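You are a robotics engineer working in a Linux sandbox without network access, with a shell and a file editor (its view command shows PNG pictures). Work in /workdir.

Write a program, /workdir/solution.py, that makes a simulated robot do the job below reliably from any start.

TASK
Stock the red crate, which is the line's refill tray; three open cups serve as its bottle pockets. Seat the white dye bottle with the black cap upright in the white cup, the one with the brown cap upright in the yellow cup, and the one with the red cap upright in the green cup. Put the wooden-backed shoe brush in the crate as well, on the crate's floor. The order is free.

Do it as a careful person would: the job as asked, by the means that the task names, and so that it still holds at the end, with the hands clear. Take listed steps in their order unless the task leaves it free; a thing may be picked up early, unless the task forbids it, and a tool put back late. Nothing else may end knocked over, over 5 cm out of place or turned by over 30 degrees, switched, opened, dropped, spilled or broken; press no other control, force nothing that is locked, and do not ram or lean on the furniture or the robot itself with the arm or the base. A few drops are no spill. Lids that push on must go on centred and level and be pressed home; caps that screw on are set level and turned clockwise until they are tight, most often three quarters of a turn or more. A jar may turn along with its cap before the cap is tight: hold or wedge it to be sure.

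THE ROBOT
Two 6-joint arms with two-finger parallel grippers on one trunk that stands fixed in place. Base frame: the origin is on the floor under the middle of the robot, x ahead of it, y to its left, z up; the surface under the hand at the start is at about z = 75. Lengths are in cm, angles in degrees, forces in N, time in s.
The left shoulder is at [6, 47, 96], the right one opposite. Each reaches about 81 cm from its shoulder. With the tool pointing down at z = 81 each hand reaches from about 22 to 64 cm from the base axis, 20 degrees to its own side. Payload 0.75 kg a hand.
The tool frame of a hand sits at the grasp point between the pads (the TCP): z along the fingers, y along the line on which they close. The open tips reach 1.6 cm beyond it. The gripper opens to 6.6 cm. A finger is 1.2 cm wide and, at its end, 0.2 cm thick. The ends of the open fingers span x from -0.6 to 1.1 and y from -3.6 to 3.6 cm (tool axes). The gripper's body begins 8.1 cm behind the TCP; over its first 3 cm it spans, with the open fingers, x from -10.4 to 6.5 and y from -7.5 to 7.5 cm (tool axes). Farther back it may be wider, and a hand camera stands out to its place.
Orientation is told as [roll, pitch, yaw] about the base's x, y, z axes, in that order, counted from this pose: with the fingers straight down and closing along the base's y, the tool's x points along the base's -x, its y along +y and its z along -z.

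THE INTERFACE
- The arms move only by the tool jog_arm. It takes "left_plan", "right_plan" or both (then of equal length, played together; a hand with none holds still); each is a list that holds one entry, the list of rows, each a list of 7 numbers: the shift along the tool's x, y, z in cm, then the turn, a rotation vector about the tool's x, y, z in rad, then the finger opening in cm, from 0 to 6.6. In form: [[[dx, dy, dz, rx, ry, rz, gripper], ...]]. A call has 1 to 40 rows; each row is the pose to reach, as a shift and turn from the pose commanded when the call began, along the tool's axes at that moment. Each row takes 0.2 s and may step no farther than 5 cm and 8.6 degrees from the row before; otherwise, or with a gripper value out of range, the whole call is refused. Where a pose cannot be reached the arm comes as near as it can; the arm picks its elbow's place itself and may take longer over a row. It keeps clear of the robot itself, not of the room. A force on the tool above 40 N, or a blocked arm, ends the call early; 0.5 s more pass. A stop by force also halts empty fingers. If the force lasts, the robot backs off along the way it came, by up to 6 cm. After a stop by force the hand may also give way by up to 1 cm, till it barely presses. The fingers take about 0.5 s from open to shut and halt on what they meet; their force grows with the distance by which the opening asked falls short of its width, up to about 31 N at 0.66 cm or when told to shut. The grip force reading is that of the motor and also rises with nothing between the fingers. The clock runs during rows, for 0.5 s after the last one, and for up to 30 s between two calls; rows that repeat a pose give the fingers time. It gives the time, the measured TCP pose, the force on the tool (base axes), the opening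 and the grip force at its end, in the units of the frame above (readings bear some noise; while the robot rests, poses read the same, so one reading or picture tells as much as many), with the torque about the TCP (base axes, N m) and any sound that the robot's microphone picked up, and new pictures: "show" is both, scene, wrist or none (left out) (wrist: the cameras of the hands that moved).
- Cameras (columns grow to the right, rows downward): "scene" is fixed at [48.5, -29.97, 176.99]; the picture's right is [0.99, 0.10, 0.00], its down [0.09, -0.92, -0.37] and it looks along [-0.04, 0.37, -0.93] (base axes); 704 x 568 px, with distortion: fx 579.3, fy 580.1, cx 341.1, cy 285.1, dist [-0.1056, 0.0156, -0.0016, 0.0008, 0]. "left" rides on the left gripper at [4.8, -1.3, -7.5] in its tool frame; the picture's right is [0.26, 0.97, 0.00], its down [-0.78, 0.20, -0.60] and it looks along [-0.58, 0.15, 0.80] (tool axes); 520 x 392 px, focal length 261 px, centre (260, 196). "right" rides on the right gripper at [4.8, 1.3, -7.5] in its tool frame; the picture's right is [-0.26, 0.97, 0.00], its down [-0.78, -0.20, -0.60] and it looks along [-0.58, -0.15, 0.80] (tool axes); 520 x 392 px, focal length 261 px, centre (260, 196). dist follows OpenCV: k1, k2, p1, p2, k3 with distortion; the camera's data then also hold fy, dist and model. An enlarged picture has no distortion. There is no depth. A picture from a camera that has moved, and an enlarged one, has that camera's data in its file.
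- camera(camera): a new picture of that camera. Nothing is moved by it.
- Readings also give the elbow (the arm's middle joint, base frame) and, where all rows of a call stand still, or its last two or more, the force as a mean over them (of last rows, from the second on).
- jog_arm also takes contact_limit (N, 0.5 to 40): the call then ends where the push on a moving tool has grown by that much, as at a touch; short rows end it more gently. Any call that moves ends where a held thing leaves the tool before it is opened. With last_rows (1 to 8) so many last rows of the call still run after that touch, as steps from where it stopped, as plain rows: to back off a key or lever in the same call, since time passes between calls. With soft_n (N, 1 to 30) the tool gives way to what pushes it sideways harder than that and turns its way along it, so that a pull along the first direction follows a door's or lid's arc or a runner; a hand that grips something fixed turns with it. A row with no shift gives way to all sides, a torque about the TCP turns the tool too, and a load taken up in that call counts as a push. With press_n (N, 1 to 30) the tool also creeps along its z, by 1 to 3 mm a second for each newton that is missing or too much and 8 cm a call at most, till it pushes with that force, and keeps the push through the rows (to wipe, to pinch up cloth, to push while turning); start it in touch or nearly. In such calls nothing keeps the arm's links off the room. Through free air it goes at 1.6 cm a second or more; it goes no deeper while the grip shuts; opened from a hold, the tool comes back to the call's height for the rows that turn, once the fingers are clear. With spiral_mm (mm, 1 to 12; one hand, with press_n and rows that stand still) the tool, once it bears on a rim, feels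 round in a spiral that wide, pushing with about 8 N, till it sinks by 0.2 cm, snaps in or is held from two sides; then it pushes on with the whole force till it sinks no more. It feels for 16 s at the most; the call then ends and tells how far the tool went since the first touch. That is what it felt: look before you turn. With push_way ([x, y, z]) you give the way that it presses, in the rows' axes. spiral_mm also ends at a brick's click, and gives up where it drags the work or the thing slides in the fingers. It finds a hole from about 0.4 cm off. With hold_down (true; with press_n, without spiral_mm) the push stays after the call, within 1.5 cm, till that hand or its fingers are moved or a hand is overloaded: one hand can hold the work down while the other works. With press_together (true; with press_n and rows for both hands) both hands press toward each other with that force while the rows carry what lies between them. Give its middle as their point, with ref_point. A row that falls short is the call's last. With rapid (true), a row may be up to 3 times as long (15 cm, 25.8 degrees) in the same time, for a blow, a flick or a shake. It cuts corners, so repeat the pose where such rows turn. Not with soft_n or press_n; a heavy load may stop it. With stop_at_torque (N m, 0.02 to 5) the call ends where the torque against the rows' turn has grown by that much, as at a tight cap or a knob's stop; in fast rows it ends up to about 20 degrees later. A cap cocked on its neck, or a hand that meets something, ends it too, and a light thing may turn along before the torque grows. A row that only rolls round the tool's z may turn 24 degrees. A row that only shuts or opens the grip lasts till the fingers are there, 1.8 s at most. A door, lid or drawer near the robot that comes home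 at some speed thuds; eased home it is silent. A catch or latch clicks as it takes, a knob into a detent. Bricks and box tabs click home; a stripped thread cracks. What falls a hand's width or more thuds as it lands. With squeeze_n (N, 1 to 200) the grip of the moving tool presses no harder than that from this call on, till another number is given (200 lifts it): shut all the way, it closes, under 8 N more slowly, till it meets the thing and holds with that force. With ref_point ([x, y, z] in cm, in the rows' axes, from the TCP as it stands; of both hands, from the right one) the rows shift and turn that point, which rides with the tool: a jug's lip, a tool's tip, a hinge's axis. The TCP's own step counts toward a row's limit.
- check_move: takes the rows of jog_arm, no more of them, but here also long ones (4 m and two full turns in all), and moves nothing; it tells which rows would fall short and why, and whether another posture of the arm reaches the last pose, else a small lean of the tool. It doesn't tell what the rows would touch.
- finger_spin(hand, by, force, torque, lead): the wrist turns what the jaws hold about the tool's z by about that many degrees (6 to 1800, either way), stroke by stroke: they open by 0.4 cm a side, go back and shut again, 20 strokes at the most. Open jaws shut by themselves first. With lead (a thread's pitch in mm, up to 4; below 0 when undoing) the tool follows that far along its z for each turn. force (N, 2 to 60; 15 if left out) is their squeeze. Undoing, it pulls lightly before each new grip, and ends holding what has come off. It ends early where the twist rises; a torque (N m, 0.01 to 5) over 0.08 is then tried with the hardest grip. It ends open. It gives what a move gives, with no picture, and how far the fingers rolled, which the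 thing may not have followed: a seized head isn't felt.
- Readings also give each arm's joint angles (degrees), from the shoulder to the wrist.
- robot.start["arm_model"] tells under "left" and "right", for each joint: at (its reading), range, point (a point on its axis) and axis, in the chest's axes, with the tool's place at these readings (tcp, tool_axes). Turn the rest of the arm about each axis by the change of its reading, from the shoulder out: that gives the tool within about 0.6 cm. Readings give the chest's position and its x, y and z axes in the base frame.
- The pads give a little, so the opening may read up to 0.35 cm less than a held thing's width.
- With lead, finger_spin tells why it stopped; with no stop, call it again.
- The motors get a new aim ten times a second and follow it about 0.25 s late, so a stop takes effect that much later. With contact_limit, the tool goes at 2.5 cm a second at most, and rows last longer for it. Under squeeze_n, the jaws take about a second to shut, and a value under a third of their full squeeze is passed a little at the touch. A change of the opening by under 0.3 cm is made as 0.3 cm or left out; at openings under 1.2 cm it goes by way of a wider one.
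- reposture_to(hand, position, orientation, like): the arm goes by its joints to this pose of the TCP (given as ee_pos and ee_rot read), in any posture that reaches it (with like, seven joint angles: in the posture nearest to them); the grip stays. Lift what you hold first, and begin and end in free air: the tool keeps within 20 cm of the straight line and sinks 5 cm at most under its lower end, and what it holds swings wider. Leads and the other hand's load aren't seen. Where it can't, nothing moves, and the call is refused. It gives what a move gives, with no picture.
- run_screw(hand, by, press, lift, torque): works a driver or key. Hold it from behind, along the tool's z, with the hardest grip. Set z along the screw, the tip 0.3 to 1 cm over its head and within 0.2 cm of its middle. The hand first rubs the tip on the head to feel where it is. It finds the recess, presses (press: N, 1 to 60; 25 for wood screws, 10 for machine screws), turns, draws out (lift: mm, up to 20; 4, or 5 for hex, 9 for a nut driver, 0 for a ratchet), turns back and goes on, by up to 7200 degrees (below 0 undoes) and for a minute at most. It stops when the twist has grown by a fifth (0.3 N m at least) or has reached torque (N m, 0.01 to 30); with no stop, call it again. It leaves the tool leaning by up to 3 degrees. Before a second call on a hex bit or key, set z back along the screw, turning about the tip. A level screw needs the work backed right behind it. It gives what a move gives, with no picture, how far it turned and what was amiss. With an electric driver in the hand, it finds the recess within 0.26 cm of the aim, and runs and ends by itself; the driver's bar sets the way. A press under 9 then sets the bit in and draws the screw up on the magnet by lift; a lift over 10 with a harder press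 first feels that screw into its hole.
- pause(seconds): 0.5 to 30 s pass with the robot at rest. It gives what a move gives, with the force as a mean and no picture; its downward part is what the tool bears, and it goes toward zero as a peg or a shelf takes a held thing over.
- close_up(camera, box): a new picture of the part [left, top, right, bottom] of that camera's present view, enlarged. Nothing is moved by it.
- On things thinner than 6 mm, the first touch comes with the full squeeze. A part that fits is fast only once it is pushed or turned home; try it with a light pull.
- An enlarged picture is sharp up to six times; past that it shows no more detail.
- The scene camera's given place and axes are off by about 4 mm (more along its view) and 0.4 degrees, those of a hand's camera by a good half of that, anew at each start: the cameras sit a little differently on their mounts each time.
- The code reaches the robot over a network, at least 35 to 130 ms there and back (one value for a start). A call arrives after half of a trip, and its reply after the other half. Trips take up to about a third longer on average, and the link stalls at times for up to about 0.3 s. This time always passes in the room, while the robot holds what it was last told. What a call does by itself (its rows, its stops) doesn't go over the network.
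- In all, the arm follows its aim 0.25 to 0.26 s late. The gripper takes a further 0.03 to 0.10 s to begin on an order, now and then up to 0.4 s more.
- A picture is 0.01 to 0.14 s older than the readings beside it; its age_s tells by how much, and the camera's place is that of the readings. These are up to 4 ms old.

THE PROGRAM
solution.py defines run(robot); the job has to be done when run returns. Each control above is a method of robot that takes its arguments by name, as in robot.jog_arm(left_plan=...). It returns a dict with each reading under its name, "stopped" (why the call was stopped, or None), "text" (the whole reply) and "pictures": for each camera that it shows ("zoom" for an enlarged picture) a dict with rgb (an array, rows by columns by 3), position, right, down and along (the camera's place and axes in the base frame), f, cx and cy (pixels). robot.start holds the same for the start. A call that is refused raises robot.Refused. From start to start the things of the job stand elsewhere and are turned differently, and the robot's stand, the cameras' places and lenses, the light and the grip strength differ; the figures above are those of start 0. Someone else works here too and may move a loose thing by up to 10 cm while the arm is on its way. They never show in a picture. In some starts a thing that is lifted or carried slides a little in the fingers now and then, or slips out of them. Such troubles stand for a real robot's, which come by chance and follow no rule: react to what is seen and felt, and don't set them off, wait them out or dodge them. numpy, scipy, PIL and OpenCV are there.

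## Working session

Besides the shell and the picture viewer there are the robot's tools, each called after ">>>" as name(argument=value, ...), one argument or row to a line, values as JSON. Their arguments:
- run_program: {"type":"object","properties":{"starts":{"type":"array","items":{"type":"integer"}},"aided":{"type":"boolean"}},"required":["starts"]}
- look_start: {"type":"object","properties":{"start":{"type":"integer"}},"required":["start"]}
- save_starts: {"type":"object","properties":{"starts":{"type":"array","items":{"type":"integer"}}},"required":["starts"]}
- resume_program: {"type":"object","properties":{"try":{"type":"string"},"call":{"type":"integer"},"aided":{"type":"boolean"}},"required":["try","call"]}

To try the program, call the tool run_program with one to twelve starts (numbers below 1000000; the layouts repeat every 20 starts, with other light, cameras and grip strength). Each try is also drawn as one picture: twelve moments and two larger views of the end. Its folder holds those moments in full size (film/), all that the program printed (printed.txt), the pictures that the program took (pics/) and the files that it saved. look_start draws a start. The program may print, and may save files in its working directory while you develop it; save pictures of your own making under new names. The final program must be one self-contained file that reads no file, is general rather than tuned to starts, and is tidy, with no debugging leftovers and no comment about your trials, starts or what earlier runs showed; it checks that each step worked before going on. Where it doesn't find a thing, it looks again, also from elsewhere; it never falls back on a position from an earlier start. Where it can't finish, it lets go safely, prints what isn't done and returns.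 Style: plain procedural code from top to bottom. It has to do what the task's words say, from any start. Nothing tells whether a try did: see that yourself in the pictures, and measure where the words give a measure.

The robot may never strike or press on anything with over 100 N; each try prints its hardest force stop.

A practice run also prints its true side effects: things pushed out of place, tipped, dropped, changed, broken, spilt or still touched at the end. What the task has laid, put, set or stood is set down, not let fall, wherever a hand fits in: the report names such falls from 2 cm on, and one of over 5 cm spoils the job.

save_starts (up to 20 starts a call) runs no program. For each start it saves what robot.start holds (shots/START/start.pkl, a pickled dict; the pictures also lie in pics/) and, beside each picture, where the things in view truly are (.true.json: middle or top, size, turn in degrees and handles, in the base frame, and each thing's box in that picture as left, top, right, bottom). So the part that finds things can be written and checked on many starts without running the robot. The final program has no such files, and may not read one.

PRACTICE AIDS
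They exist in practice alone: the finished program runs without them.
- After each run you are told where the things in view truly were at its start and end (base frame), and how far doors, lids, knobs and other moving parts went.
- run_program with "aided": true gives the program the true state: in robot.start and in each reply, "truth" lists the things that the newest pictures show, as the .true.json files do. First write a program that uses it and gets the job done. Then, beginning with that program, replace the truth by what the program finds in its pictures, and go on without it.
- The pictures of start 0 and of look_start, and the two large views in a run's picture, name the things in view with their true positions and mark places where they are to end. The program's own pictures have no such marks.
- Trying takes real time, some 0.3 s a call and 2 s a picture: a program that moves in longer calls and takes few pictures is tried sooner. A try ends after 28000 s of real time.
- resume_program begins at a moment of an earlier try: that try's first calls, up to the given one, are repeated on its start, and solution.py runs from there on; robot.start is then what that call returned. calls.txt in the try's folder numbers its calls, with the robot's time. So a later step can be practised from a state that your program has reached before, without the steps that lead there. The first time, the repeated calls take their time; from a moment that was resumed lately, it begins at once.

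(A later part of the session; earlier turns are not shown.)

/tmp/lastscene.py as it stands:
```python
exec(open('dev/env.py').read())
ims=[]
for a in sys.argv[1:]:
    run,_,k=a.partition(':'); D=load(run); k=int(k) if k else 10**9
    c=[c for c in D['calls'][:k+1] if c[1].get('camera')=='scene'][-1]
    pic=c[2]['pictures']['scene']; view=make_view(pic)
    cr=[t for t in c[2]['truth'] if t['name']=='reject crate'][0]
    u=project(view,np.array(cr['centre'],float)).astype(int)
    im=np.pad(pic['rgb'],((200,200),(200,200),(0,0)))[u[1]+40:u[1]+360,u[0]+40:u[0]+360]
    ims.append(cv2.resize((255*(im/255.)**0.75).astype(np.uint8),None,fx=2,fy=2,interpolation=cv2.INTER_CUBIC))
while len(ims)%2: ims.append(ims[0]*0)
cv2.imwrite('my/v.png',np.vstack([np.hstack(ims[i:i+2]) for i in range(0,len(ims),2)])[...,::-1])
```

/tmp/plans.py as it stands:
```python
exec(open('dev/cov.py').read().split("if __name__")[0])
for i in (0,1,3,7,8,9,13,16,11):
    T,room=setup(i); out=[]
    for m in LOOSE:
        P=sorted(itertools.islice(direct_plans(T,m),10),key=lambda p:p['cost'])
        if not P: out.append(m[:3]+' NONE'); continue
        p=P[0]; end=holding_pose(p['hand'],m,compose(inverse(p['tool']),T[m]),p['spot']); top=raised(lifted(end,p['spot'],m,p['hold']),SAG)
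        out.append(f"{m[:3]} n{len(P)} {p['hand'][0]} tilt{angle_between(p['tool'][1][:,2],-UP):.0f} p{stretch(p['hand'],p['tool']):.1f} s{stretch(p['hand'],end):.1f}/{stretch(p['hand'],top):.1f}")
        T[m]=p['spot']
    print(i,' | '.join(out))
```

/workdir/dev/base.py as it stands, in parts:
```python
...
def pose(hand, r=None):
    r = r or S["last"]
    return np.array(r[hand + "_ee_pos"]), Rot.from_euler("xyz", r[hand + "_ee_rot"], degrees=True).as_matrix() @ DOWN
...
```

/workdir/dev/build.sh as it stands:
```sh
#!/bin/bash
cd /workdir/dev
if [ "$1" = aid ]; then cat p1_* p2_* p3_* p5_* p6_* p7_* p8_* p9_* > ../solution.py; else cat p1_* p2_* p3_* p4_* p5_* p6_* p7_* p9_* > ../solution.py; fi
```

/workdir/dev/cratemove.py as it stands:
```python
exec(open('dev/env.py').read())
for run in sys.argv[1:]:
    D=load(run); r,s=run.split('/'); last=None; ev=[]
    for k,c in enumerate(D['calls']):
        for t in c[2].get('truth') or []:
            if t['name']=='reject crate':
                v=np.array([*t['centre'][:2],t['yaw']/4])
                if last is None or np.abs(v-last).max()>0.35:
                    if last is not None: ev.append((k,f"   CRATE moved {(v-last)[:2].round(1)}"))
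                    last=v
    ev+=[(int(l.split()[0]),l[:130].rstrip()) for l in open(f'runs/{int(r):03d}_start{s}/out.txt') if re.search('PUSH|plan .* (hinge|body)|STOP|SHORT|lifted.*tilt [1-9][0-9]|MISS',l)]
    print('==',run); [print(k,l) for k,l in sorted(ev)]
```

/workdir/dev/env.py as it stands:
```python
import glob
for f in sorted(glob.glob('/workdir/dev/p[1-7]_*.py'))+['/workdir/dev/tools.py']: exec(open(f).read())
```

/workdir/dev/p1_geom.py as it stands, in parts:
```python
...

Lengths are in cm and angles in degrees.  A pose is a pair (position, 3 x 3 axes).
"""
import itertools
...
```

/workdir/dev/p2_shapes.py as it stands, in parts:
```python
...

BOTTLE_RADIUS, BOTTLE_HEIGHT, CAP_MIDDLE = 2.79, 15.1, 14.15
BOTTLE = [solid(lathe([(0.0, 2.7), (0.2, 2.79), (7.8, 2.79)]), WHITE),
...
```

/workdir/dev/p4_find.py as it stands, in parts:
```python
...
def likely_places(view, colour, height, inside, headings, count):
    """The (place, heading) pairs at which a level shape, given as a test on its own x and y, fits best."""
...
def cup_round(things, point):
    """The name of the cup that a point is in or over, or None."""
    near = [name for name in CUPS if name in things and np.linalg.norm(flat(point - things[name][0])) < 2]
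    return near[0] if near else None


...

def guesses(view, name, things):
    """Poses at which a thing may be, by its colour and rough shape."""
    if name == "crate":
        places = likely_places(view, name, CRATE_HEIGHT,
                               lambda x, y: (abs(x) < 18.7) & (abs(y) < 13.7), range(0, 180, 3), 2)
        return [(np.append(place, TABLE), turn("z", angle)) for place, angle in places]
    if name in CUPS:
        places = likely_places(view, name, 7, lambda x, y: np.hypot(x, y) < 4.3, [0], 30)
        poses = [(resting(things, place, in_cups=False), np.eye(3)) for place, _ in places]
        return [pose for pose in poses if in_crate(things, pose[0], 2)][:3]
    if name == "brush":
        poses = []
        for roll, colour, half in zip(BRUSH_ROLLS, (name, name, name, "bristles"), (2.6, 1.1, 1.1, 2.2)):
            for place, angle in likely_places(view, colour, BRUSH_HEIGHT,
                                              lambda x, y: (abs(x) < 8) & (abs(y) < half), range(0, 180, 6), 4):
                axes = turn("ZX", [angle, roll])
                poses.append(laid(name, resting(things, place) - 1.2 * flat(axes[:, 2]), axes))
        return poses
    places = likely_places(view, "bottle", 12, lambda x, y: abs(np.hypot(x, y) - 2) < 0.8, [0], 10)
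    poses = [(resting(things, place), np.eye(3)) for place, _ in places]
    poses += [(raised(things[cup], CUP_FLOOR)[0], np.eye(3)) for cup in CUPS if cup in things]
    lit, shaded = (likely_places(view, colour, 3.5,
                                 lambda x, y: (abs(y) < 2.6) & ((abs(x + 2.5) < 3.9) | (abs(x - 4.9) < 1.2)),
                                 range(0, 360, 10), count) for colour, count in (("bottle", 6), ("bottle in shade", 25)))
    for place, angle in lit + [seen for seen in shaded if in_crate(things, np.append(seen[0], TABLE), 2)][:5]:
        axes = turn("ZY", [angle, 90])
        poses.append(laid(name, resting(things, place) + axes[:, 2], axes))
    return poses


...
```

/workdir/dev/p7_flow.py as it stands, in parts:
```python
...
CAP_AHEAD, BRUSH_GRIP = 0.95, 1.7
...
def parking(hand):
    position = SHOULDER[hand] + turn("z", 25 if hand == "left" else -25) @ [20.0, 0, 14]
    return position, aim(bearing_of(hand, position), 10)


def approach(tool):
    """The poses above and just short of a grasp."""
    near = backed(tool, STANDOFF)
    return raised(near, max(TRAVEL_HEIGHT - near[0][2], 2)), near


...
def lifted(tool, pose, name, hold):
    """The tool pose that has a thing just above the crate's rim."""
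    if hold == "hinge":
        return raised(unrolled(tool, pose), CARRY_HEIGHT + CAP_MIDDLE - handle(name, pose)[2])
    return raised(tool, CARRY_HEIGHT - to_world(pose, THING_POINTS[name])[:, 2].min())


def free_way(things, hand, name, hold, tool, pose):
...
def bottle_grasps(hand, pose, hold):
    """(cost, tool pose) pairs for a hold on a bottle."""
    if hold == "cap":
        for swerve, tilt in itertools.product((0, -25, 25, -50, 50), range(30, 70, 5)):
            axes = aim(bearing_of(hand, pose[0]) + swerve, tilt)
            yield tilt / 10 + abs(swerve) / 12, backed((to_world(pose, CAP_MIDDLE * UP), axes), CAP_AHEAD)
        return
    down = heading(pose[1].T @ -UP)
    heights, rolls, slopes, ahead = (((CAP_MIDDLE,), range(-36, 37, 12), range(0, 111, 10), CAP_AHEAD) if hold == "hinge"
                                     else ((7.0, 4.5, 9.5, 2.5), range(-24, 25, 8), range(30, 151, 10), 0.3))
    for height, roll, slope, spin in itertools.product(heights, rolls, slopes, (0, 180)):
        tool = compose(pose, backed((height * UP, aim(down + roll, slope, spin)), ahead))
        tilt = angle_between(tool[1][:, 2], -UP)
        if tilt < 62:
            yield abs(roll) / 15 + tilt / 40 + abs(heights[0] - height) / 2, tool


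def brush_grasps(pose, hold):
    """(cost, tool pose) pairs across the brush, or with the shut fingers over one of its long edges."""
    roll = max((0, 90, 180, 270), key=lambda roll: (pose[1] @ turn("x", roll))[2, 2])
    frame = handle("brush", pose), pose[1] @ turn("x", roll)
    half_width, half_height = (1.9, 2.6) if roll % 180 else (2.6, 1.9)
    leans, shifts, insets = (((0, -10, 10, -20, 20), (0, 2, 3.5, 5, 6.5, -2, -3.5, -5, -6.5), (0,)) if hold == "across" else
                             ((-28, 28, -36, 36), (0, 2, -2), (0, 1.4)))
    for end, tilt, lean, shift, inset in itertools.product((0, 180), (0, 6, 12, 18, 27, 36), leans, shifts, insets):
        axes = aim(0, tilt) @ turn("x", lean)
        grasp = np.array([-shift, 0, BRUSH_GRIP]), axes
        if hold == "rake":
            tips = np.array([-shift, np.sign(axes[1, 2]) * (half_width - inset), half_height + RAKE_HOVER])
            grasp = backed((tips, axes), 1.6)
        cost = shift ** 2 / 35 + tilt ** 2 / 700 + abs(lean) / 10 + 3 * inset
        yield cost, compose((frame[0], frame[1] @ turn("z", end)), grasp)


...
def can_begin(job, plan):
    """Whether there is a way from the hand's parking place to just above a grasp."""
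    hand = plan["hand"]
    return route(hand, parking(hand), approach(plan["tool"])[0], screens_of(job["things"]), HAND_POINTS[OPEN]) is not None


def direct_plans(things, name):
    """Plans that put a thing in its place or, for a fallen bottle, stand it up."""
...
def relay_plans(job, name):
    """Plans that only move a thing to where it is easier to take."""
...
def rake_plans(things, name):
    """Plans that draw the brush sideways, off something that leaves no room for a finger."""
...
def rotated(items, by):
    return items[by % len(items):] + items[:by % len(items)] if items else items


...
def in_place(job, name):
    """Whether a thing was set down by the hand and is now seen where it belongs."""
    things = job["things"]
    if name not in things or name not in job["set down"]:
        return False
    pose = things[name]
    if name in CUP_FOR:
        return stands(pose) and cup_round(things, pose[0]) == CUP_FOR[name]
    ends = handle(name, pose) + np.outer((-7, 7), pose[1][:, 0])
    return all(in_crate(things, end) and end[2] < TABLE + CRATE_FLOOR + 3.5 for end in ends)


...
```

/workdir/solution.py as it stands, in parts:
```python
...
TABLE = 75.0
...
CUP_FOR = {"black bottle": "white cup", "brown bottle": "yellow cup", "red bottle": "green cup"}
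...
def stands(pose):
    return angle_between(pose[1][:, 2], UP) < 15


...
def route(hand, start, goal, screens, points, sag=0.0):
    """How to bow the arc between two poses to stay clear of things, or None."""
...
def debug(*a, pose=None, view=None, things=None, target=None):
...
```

>>> run_program(
  starts=[23,31],
  aided=true,
)

```text
start 23: the program ran to its end; ended at 430 s after 213 calls; force stops 0; side effects: none; picture: runs/027_start23/film.png
truly, at the start (base frame, cm): black dye bottle middle [36.0, 31.0, 82.4], turned -90.0 degrees; mix cup top [50.0, 16.0, 75.8], turned -90.0 degrees; brown dye bottle middle [49.0, 31.0, 82.4], turned -90.0 degrees; mixed cup top [50.0, 5.0, 75.8], turned -90.0 degrees; red dye bottle middle [33.0, -21.0, 82.4], turned -90.0 degrees; dirty cup top [50.0, -6.0, 75.8], turned -90.0 degrees; shoe brush middle [50.0, -22.0, 76.9], turned 0.0 degrees; reject crate middle [44.0, 5.0, 80.0], turned -90.0 degrees; red dye bottle cap middle [33.0, -21.0, 89.2], turned -90.0 degrees; black dye bottle cap middle [36.0, 31.0, 89.2], turned -90.0 degrees; brown dye bottle cap middle [49.0, 31.0, 89.2], turned -90.0 degrees; used glue cup middle [50.0, -6.0, 79.4], turned -90.0 degrees; batch cup middle [50.0, 5.0, 79.9], turned -90.0 degrees; mixing cup middle [50.0, 16.0, 79.9], turned -90.0 degrees
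truly, at the end (base frame, cm): black dye bottle middle [49.6, 14.8, 83.2], turned -94.0 degrees; brown dye bottle middle [50.3, 4.1, 83.2], turned 155.0 degrees; red dye bottle middle [50.5, -6.3, 83.2], turned -136.0 degrees; dirty cup top [50.4, -6.6, 75.8], turned -89.0 degrees; shoe brush middle [39.2, -2.1, 77.3], turned 90.0 degrees; reject crate middle [44.2, 4.2, 80.0], turned -89.0 degrees; outsole middle [40.4, -48.0, 78.6], turned -86.0 degrees; outsole middle [40.4, -47.0, 77.3], turned -90.0 degrees; pattern board middle [46.0, -51.0, 75.8], turned -88.0 degrees; outsole middle [52.3, -50.9, 78.6], turned -79.0 degrees; outsole middle [52.4, -50.0, 77.3], turned -82.0 degrees
Done: the three bottles stand in their cups and the brush lies in the crate.

start 31: the program ran to its end; ended at 404 s after 214 calls; force stops 0; side effects: none; picture: runs/027_start31/film.png
truly, at the start (base frame, cm): black dye bottle middle [41.0, 31.0, 82.4], turned -90.0 degrees; mix cup top [55.0, 16.0, 75.8], turned -90.0 degrees; brown dye bottle middle [54.0, 31.0, 82.4], turned -90.0 degrees; mixed cup top [55.0, 5.0, 75.8], turned -90.0 degrees; red dye bottle middle [38.0, -21.0, 82.4], turned -90.0 degrees; dirty cup top [55.0, -6.0, 75.8], turned -90.0 degrees; shoe brush middle [55.0, -22.0, 76.9], turned 0.0 degrees; reject crate middle [49.0, 5.0, 80.0], turned -90.0 degrees; red dye bottle cap middle [38.0, -21.0, 89.2], turned -90.0 degrees; brown dye bottle cap middle [54.0, 31.0, 89.2], turned -90.0 degrees; mixing cup middle [55.0, 16.0, 79.9], turned -90.0 degrees; used glue cup middle [55.0, -6.0, 79.4], turned -90.0 degrees; batch cup middle [55.0, 5.0, 79.9], turned -90.0 degrees
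truly, at the end (base frame, cm): black dye bottle middle [55.3, 16.1, 83.2], turned -96.0 degrees; brown dye bottle middle [55.6, 5.5, 83.2], turned -119.0 degrees; red dye bottle middle [55.4, -6.2, 83.2], turned 165.0 degrees; dirty cup top [55.0, -6.0, 75.8], turned -90.0 degrees; shoe brush middle [44.0, -3.0, 77.3], turned 90.0 degrees; reject crate middle [49.0, 5.0, 80.0], turned -90.0 degrees; outsole middle [45.4, -48.0, 78.6], turned -86.0 degrees; outsole middle [45.4, -47.0, 77.3], turned -90.0 degrees; pattern board middle [51.0, -51.0, 75.8], turned -88.0 degrees
Done: the three bottles stand in their cups and the brush lies in the crate.
```

```bash
cd /workdir; bash dev/build.sh; python3 dev/cratemove.py 27/23 27/31 | cut -c1-150; grep -h "lifted" runs/027*/out.txt | cut -c1-130 | grep -v brush | head -12; python3 /tmp/lastscene.py $(grep -h "plan .* \(hinge\|body\)" runs/027_start23/out.txt | awk '{print "27/23:"$1}' | head -2) $(grep -h "plan .* \(hinge\|body\)" runs/027_start31/out.txt | awk '{print "27/31:"$1}' | head -2)
```

```text
== 27/23
70 70 148s PUSH brown bottle
76    CRATE moved [ 0.2 -0.8]
79 79 171s PUSH brown bottle
81 81 171s MISSING ['brown bottle']
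85 85 194s plan brown bottle hinge 1.77 left [-39.85  33.68  78.66 -16.05 -18.09  42.82] None
146 146 310s PUSH red bottle
155 155 333s PUSH red bottle
157 157 333s plan red bottle hinge 9.79 right [ 35.54  51.18  78.56 -21.26  29.76 -38.08] None
== 27/31
74 74 139s PUSH brown bottle
82 82 162s PUSH brown bottle
84 84 162s plan brown bottle hinge -1.36 left [-25.39  32.94  78.74   0.    -0.    21.14] None
146 146 283s PUSH red bottle
155 155 308s PUSH red bottle
157 157 308s plan red bottle hinge 2.45 right [ 32.    56.38  78.56 -21.81  29.38 -39.2 ] None
172 172 336s lifted red bottle match 0.99 w 2.61 slid [ 0.28 -0.04 -0.19] tilt 10 | off [0.2 0.  0.1] ax [-0.2 -0.1] v43
48 103s lifted black bottle match 0.97 w 2.64 slid [-0.04  0.24 -0.04] tilt 4 | off [-1.  -1.1  0.2] ax [-3.6  3.6] v15
100 218s lifted brown bottle match 0.98 w 2.61 slid [ 0.55 -0.02  0.59] tilt 8 | off [-1.  -1.7  0.2] ax [-5.5  2.2] v25
124 264s lifted brown bottle match 0.97 w 2.64 slid [0.01 0.29 0.  ] tilt 4 | off [-0.4 -0.6  0.2] ax [-4.2  2.5] v31
170 359s lifted red bottle match 0.96 w 2.61 slid [ 0.8  -0.31 -0.52] tilt 5 | off [-0.1  0.2 -0.1] ax [ 2.1 -0.3] v40
198 404s lifted red bottle match 0.96 w 2.61 slid [-0.07 -0.44 -0.05] tilt 4 | off [-0.1 -0.3 -0. ] ax [0.  0.9] v48
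52 96s lifted black bottle match 0.96 w 2.64 slid [-0.   -0.18  0.02] tilt 5 | off [-0.9 -0.   0.1] ax [0.1 3.4] v17
97 187s lifted brown bottle match 0.98 w 2.61 slid [ 0.21 -0.16  0.1 ] tilt 1 | off [0.1 0.4 0.4] ax [ 1.8 -0.2] v26
121 232s lifted brown bottle match 1.0 w 2.61 slid [ 0.01 -0.14 -0.02] tilt 6 | off [-1. -1.  0.] ax [-2.4  3.7] v32
172 336s lifted red bottle match 0.99 w 2.61 slid [ 0.28 -0.04 -0.19] tilt 10 | off [0.2 0.  0.1] ax [-0.2 -0.1] v43
197 379s lifted red bottle match 1.0 w 2.61 slid [-0.01  0.02 -0.01] tilt 4 | off [ 0.1 -0.5  0.1] ax [-2.4  0.4] v49
```

View /workdir/my/v.png

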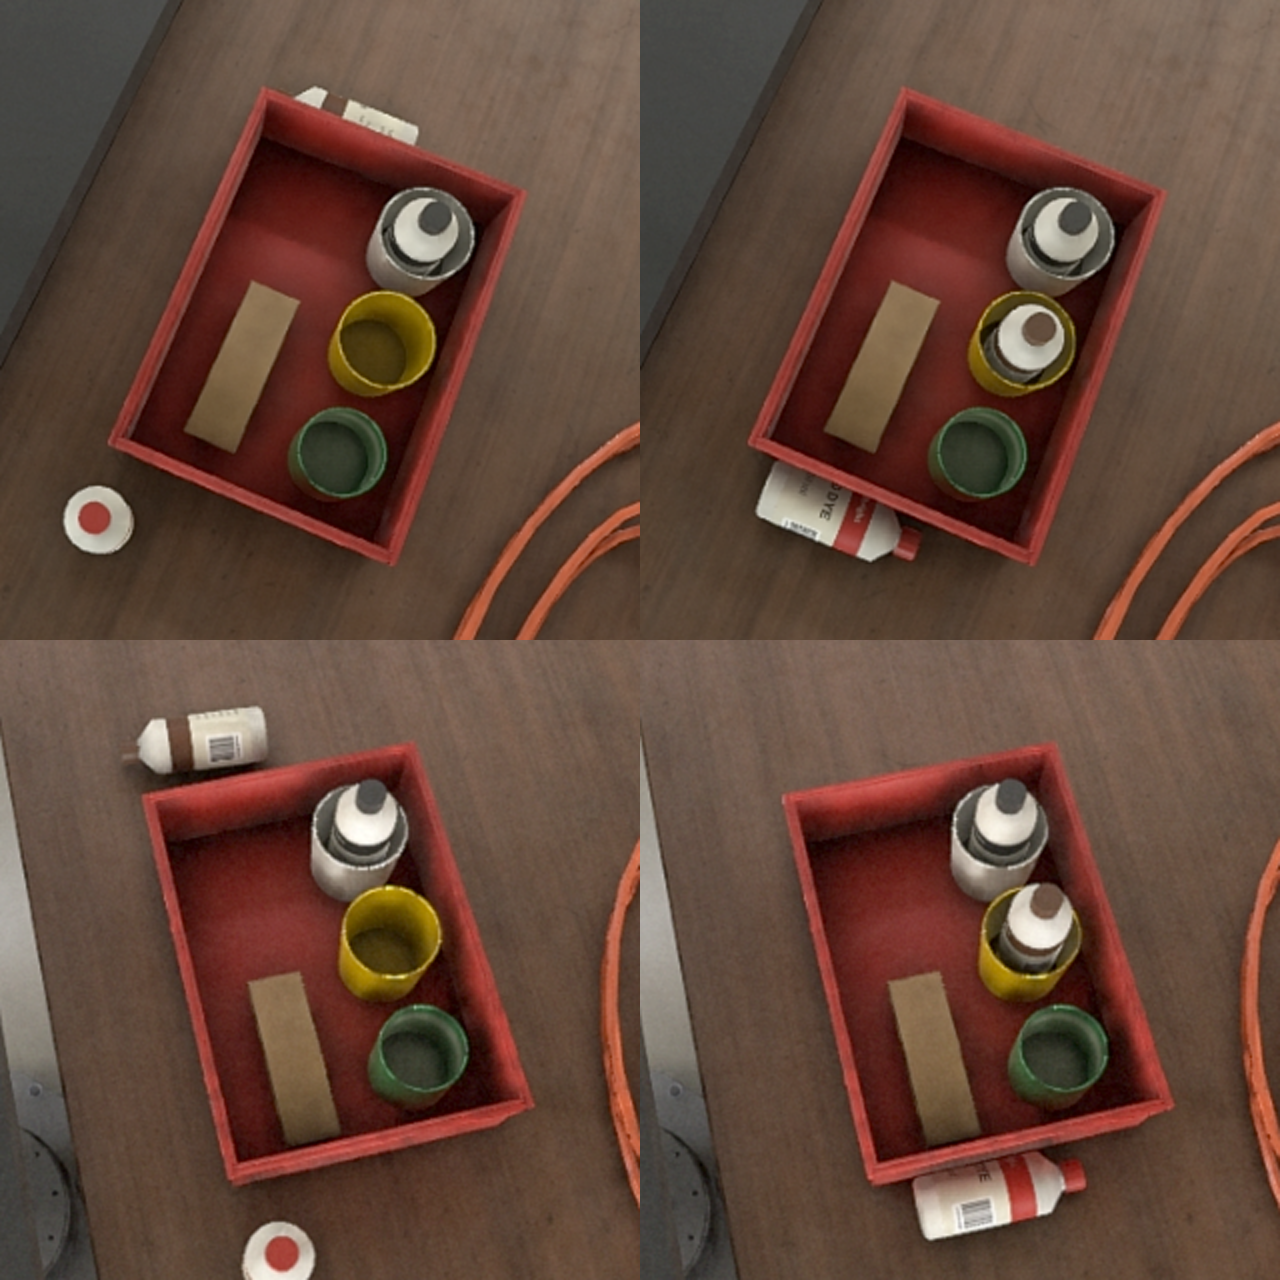

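```bash
cd /workdir; cat > dev/final.sh <<'E'
#!/bin/bash
cd /workdir/dev
cat p1_* p2_* p3_* p4_* p5_* p6_* p7_* | grep -v '^ *debug(' > ../solution.py
E
bash dev/final.sh; python3 -c "import ast;ast.parse(open('solution.py').read())"; wc -l solution.py; awk 'length>120{print FILENAME":"FNR": "length}' solution.py; grep -n "debug\|truth\|open(" solution.py; python3 -m pyflakes solution.py 2>&1 | head; python3 - <<'E'
import ast,collections,re
s=open('/workdir/solution.py').read(); t=ast.parse(s)
loads=collections.Counter(n.id for n in ast.walk(t) if isinstance(n,ast.Name) and isinstance(n.ctx,ast.Load))
for n in t.body:
    names=[n.name] if isinstance(n,ast.FunctionDef) else [x.id for x in ast.walk(n) if isinstance(x,ast.Name) and isinstance(x.ctx,ast.Store)] if isinstance(n,ast.Assign) else []
    for x in names:
        if not loads[x]: print('unused global',x)
    if isinstance(n,ast.FunctionDef):
        st={x.id for x in ast.walk(n) if isinstance(x,ast.Name) and isinstance(x.ctx,ast.Store)}|{a.arg for a in n.args.args}
        ld={x.id for x in ast.walk(n) if isinstance(x,ast.Name) and isinstance(x.ctx,ast.Load)}
        if st-ld-{'_'}: print(n.name,'unused',st-ld-{'_'})
E
awk 'length>120' solution.py
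```

```text
1446 solution.py
solution.py:461: 121
solution.py:967: 121
solution.py:981: 124
solution.py:1043: 122
solution.py:1139: 125
python3.13: No module named pyflakes
unused global BOTTLE_RADIUS
unused global BOTTLE_HEIGHT
                                 range(0, 360, 10), count) for colour, count in (("bottle", 6), ("bottle in shade", 25)))
    heights, rolls, slopes, ahead = (((CAP_MIDDLE,), range(-36, 37, 12), range(0, 111, 10), CAP_AHEAD) if hold == "hinge"
    leans, shifts, insets = (((0, -10, 10, -20, 20), (0, 2, 3.5, 5, 6.5, -2, -3.5, -5, -6.5), (0,)) if hold == "across" else
    return route(hand, parking(hand), approach(plan["tool"])[0], screens_of(job["things"]), HAND_POINTS[OPEN]) is not None
            for kind in rotated([direct_plans(things, name), relay_plans(job, name), rake_plans(things, name)], misses // 4):
```

```bash
cd /workdir; python3 - <<'E'
def sub(p,*pairs):
    s=open(p).read()
    for a,b in pairs:
        assert a in s,a
        s=s.replace(a,b)
    open(p,'w').write(s)
sub('dev/p2_shapes.py',("BOTTLE_RADIUS, BOTTLE_HEIGHT, CAP_MIDDLE = 2.79, 15.1, 14.15","CAP_MIDDLE = 14.15"))
s=open('dev/p4_find.py').read()
sub('dev/p4_find.py',(s[s.index("    lit, shaded = "):s.index("    for place, angle in lit")],
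'''    lit = likely_places(view, "bottle", 3.5, white_of_fallen_bottle, range(0, 360, 10), 6)
    shaded = likely_places(view, "bottle in shade", 3.5, white_of_fallen_bottle, range(0, 360, 10), 25)
'''),
('''def guesses(''','''def white_of_fallen_bottle(x, y):
    return (abs(y) < 2.6) & ((abs(x + 2.5) < 3.9) | (abs(x - 4.9) < 1.2))


def guesses('''))
s=open('dev/p7_flow.py').read()
sub('dev/p7_flow.py',
(s[s.index("    heights, rolls, slopes, ahead = "):s.index("    for height, roll, slope, spin")],
'''    if hold == "hinge":
        heights, rolls, slopes, ahead = (CAP_MIDDLE,), range(-36, 37, 12), range(0, 111, 10), CAP_AHEAD
    else:
        heights, rolls, slopes, ahead = (7.0, 4.5, 9.5, 2.5), range(-24, 25, 8), range(30, 151, 10), 0.3
'''),
(s[s.index("    leans, shifts, insets = "):s.index("    for end, tilt, lean")],
'''    if hold == "across":
        leans, shifts, insets = (0, -10, 10, -20, 20), (0, 2, 3.5, 5, 6.5, -2, -3.5, -5, -6.5), (0,)
    else:
        leans, shifts, insets = (-28, 28, -36, 36), (0, 2, -2), (0, 1.4)
'''),
('''    hand = plan["hand"]
    return route(hand, parking(hand), approach(plan["tool"])[0], screens_of''','''    hand, above = plan["hand"], approach(plan["tool"])[0]
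    return route(hand, parking(hand), above, screens_of'''),
('''            for kind in rotated([direct_plans(things, name), relay_plans(job, name), rake_plans(things, name)], misses // 4):
''','''            kinds = [direct_plans(things, name), relay_plans(job, name), rake_plans(things, name)]
            for kind in rotated(kinds, misses // 4):
'''))
sub('dev/p1_geom.py',('''Lengths are in cm and angles in degrees.  A pose is a pair (position, 3 x 3 axes).
''','''The scene camera finds the things, a hand's own camera steers each grasp, and the other hand's camera
watches the thing go down into its place.  After every move all things are found anew, so whatever has
been shifted or has slipped is taken up again from where it now is.

Lengths are in cm and angles in degrees.  A pose is a pair (position, 3 x 3 axes).
'''))
E
bash dev/final.sh; awk 'length>120' solution.py; python3 -c "exec(open('solution.py').read())"; timeout 500 python3 dev/findtest.py 2>&1 | tail -8 | cut -c1-200; python3 /tmp/plans.py | cut -c1-160
```

```text
12 cra:0.90/0.5 whiC:1.00/0.5 yelC:0.99/0.5 greC:0.85/0.3 0.2002408504486084:NONE bro:0.95/0.6 -0.016649246215820312:NONE bla:0.93/0.6 0.9243549108505249:NONE red:0.92/0.1 bru:1.00/0.2  2.6s
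13 cra:0.88/0.4 whiC:0.93/0.3 yelC:0.88/0.3 greC:0.78/0.3 0.8827841281890869:NONE red:0.98/0.3 0.2025301456451416:NONE bro:0.91/0.3 -0.012394905090332031:NONE bla:0.90/0.3 bru:1.00/0.3  2.4s
14 cra:0.94/0.7 whiC:0.95/0.8 yelC:0.97/0.7 greC:0.93/0.7 0.9028100967407227:NONE red:1.00/0.6 -0.0034914016723632812:NONE bla:0.98/0.8 0.19544315338134766:NONE bro:0.89/0.8 bru:1.00/0.7  2.3s
15 cra:0.91/0.8 whiC:1.00/1.0 yelC:1.00/0.8 greC:0.75/0.9 0.8884434700012207:NONE red:0.98/0.9 0.21124958992004395:NONE bro:0.94/1.0 0.013653755187988281:NONE bla:0.90/1.0 bru:1.00/0.8  2.4s
16 cra:0.97/0.9 whiC:0.98/0.9 yelC:1.00/0.9 greC:0.97/0.7 0.9365231990814209:NONE red:1.00/0.7 0.2062225341796875:NONE bro:0.95/0.9 -0.015458106994628906:NONE bla:0.91/1.0 bru:1.00/0.7  2.8s
17 cra:0.86/0.3 whiC:0.87/0.4 yelC:1.00/0.4 greC:0.83/0.5 0.9645419120788574:NONE red:0.97/0.5 0.0033309459686279297:NONE bla:0.79/0.4 0.16072654724121094:NONE bro:0.75/0.4 bru:1.00/0.5  5.8s
18 cra:0.96/0.6 whiC:1.00/0.7 yelC:1.00/0.7 greC:1.00/0.8 0.9410221576690674:NONE red:1.00/0.8 0.24191045761108398:NONE bro:0.96/0.6 -0.023777008056640625:NONE bla:0.95/0.6 bru:0.99/0.7  2.8s
19 cra:0.95/0.7 whiC:1.00/0.9 yelC:0.99/0.6 greC:0.94/0.7 0.9119064807891846:NONE red:0.94/0.6 0.19855737686157227:NONE bro:0.87/1.0 bru:1.00/0.6 MISSING ['black bottle'] 5.4s
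0 bru n10 r tilt6 p54.5 s57.7/60.7 | bla n10 l tilt40 p31.0 s49.8/55.2 | bro n10 l tilt50 p39.9 s52.9/57.2 | red n8 r tilt50 p29.9 s52.3/56.7
1 bru n10 r tilt0 p50.5 s56.3/59.4 | bla n10 l tilt30 p24.3 s42.4/49.2 | bro n10 l tilt30 p35.7 s48.5/54.6 | red n10 r tilt45 p27.5 s49.6/54.6
3 bru n10 r tilt0 p50.7 s56.7/59.7 | bla n10 l tilt30 p26.1 s45.0/51.5 | bro n10 l tilt35 p35.4 s50.1/55.7 | red n10 r tilt35 p27.5 s49.4/55.1
7 bru n10 r tilt0 p51.3 s52.4/55.7 | bla n10 l tilt45 p29.9 s49.9/54.8 | bro n3 l tilt55 p37.8 s54.6/58.5 | red n10 r tilt30 p27.7 s49.0/55.0
8 bru n10 r tilt0 p46.6 s48.9/52.4 | bla n10 l tilt35 p29.5 s49.4/55.1 | bro n6 l tilt50 p34.8 s52.6/57.0 | red n10 r tilt30 p23.8 s45.0/51.5
9 bru n10 r tilt6 p52.0 s58.7/61.6 | bla n10 l tilt30 p23.1 s40.1/47.3 | bro n10 l tilt30 p34.8 s45.6/52.0 | red n10 r tilt50 p29.7 s51.8/56.3
13 bru n6 r tilt12 p53.1 s58.2/61.1 | bla n10 l tilt30 p27.5 s44.5/51.1 | bro n10 l tilt30 p39.5 s49.5/55.5 | red n10 r tilt50 p32.8 s55.2/59.4
16 bru n8 r tilt12 p54.0 s57.9/60.8 | bla n10 l tilt35 p31.2 s49.2/54.9 | bro n10 l tilt45 p40.1 s51.4/56.2 | red n6 r tilt55 p31.5 s54.1/58.0
11 bru n10 r tilt0 p52.0 s55.6/58.7 | bla n10 l tilt30 p30.2 s49.0/55.0 | bro n10 l tilt45 p36.7 s50.5/55.4 | red n9 r tilt45 p27.6 s49.9/54.8
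```

```bash
cd /workdir; python3 - <<'E'
p='dev/p7_flow.py'; s=open(p).read()
a="        return stands(pose) and cup_round(things, pose[0]) == CUP_FOR[name]\n"
assert a in s
open(p,'w').write(s.replace(a,"        return stands(pose) and cup_round(things, pose[0]) == CUP_FOR[name] and pose[0][2] < TABLE + 3\n"))
E
sed -i '/debug("redness"/d' dev/p4_find.py; bash dev/final.sh; timeout 500 python3 dev/findtest.py 2>&1 | grep "MISS\|/[2-9]\.[0-9]" | cut -c1-200; cp solution.py my/final_v1.py; md5sum solution.py
```

```text
1 cra:0.85/0.6 whiC:0.95/0.8 yelC:0.94/0.6 greC:0.80/0.8 red:0.99/0.7 bro:0.73/0.8 bru:1.00/0.6 MISSING ['black bottle'] 5.3s
5 cra:0.95/0.8 whiC:1.00/0.8 yelC:0.98/0.9 greC:1.00/0.9 red:1.00/0.8 bru:0.82/0.9 MISSING ['black bottle', 'brown bottle'] 5.7s
19 cra:0.95/0.7 whiC:1.00/0.9 yelC:0.99/0.6 greC:0.94/0.7 red:0.94/0.6 bro:0.87/1.0 bru:1.00/0.6 MISSING ['black bottle'] 5.8s
69e89c0f4071af2b2a1104611c4ff343  solution.py
```

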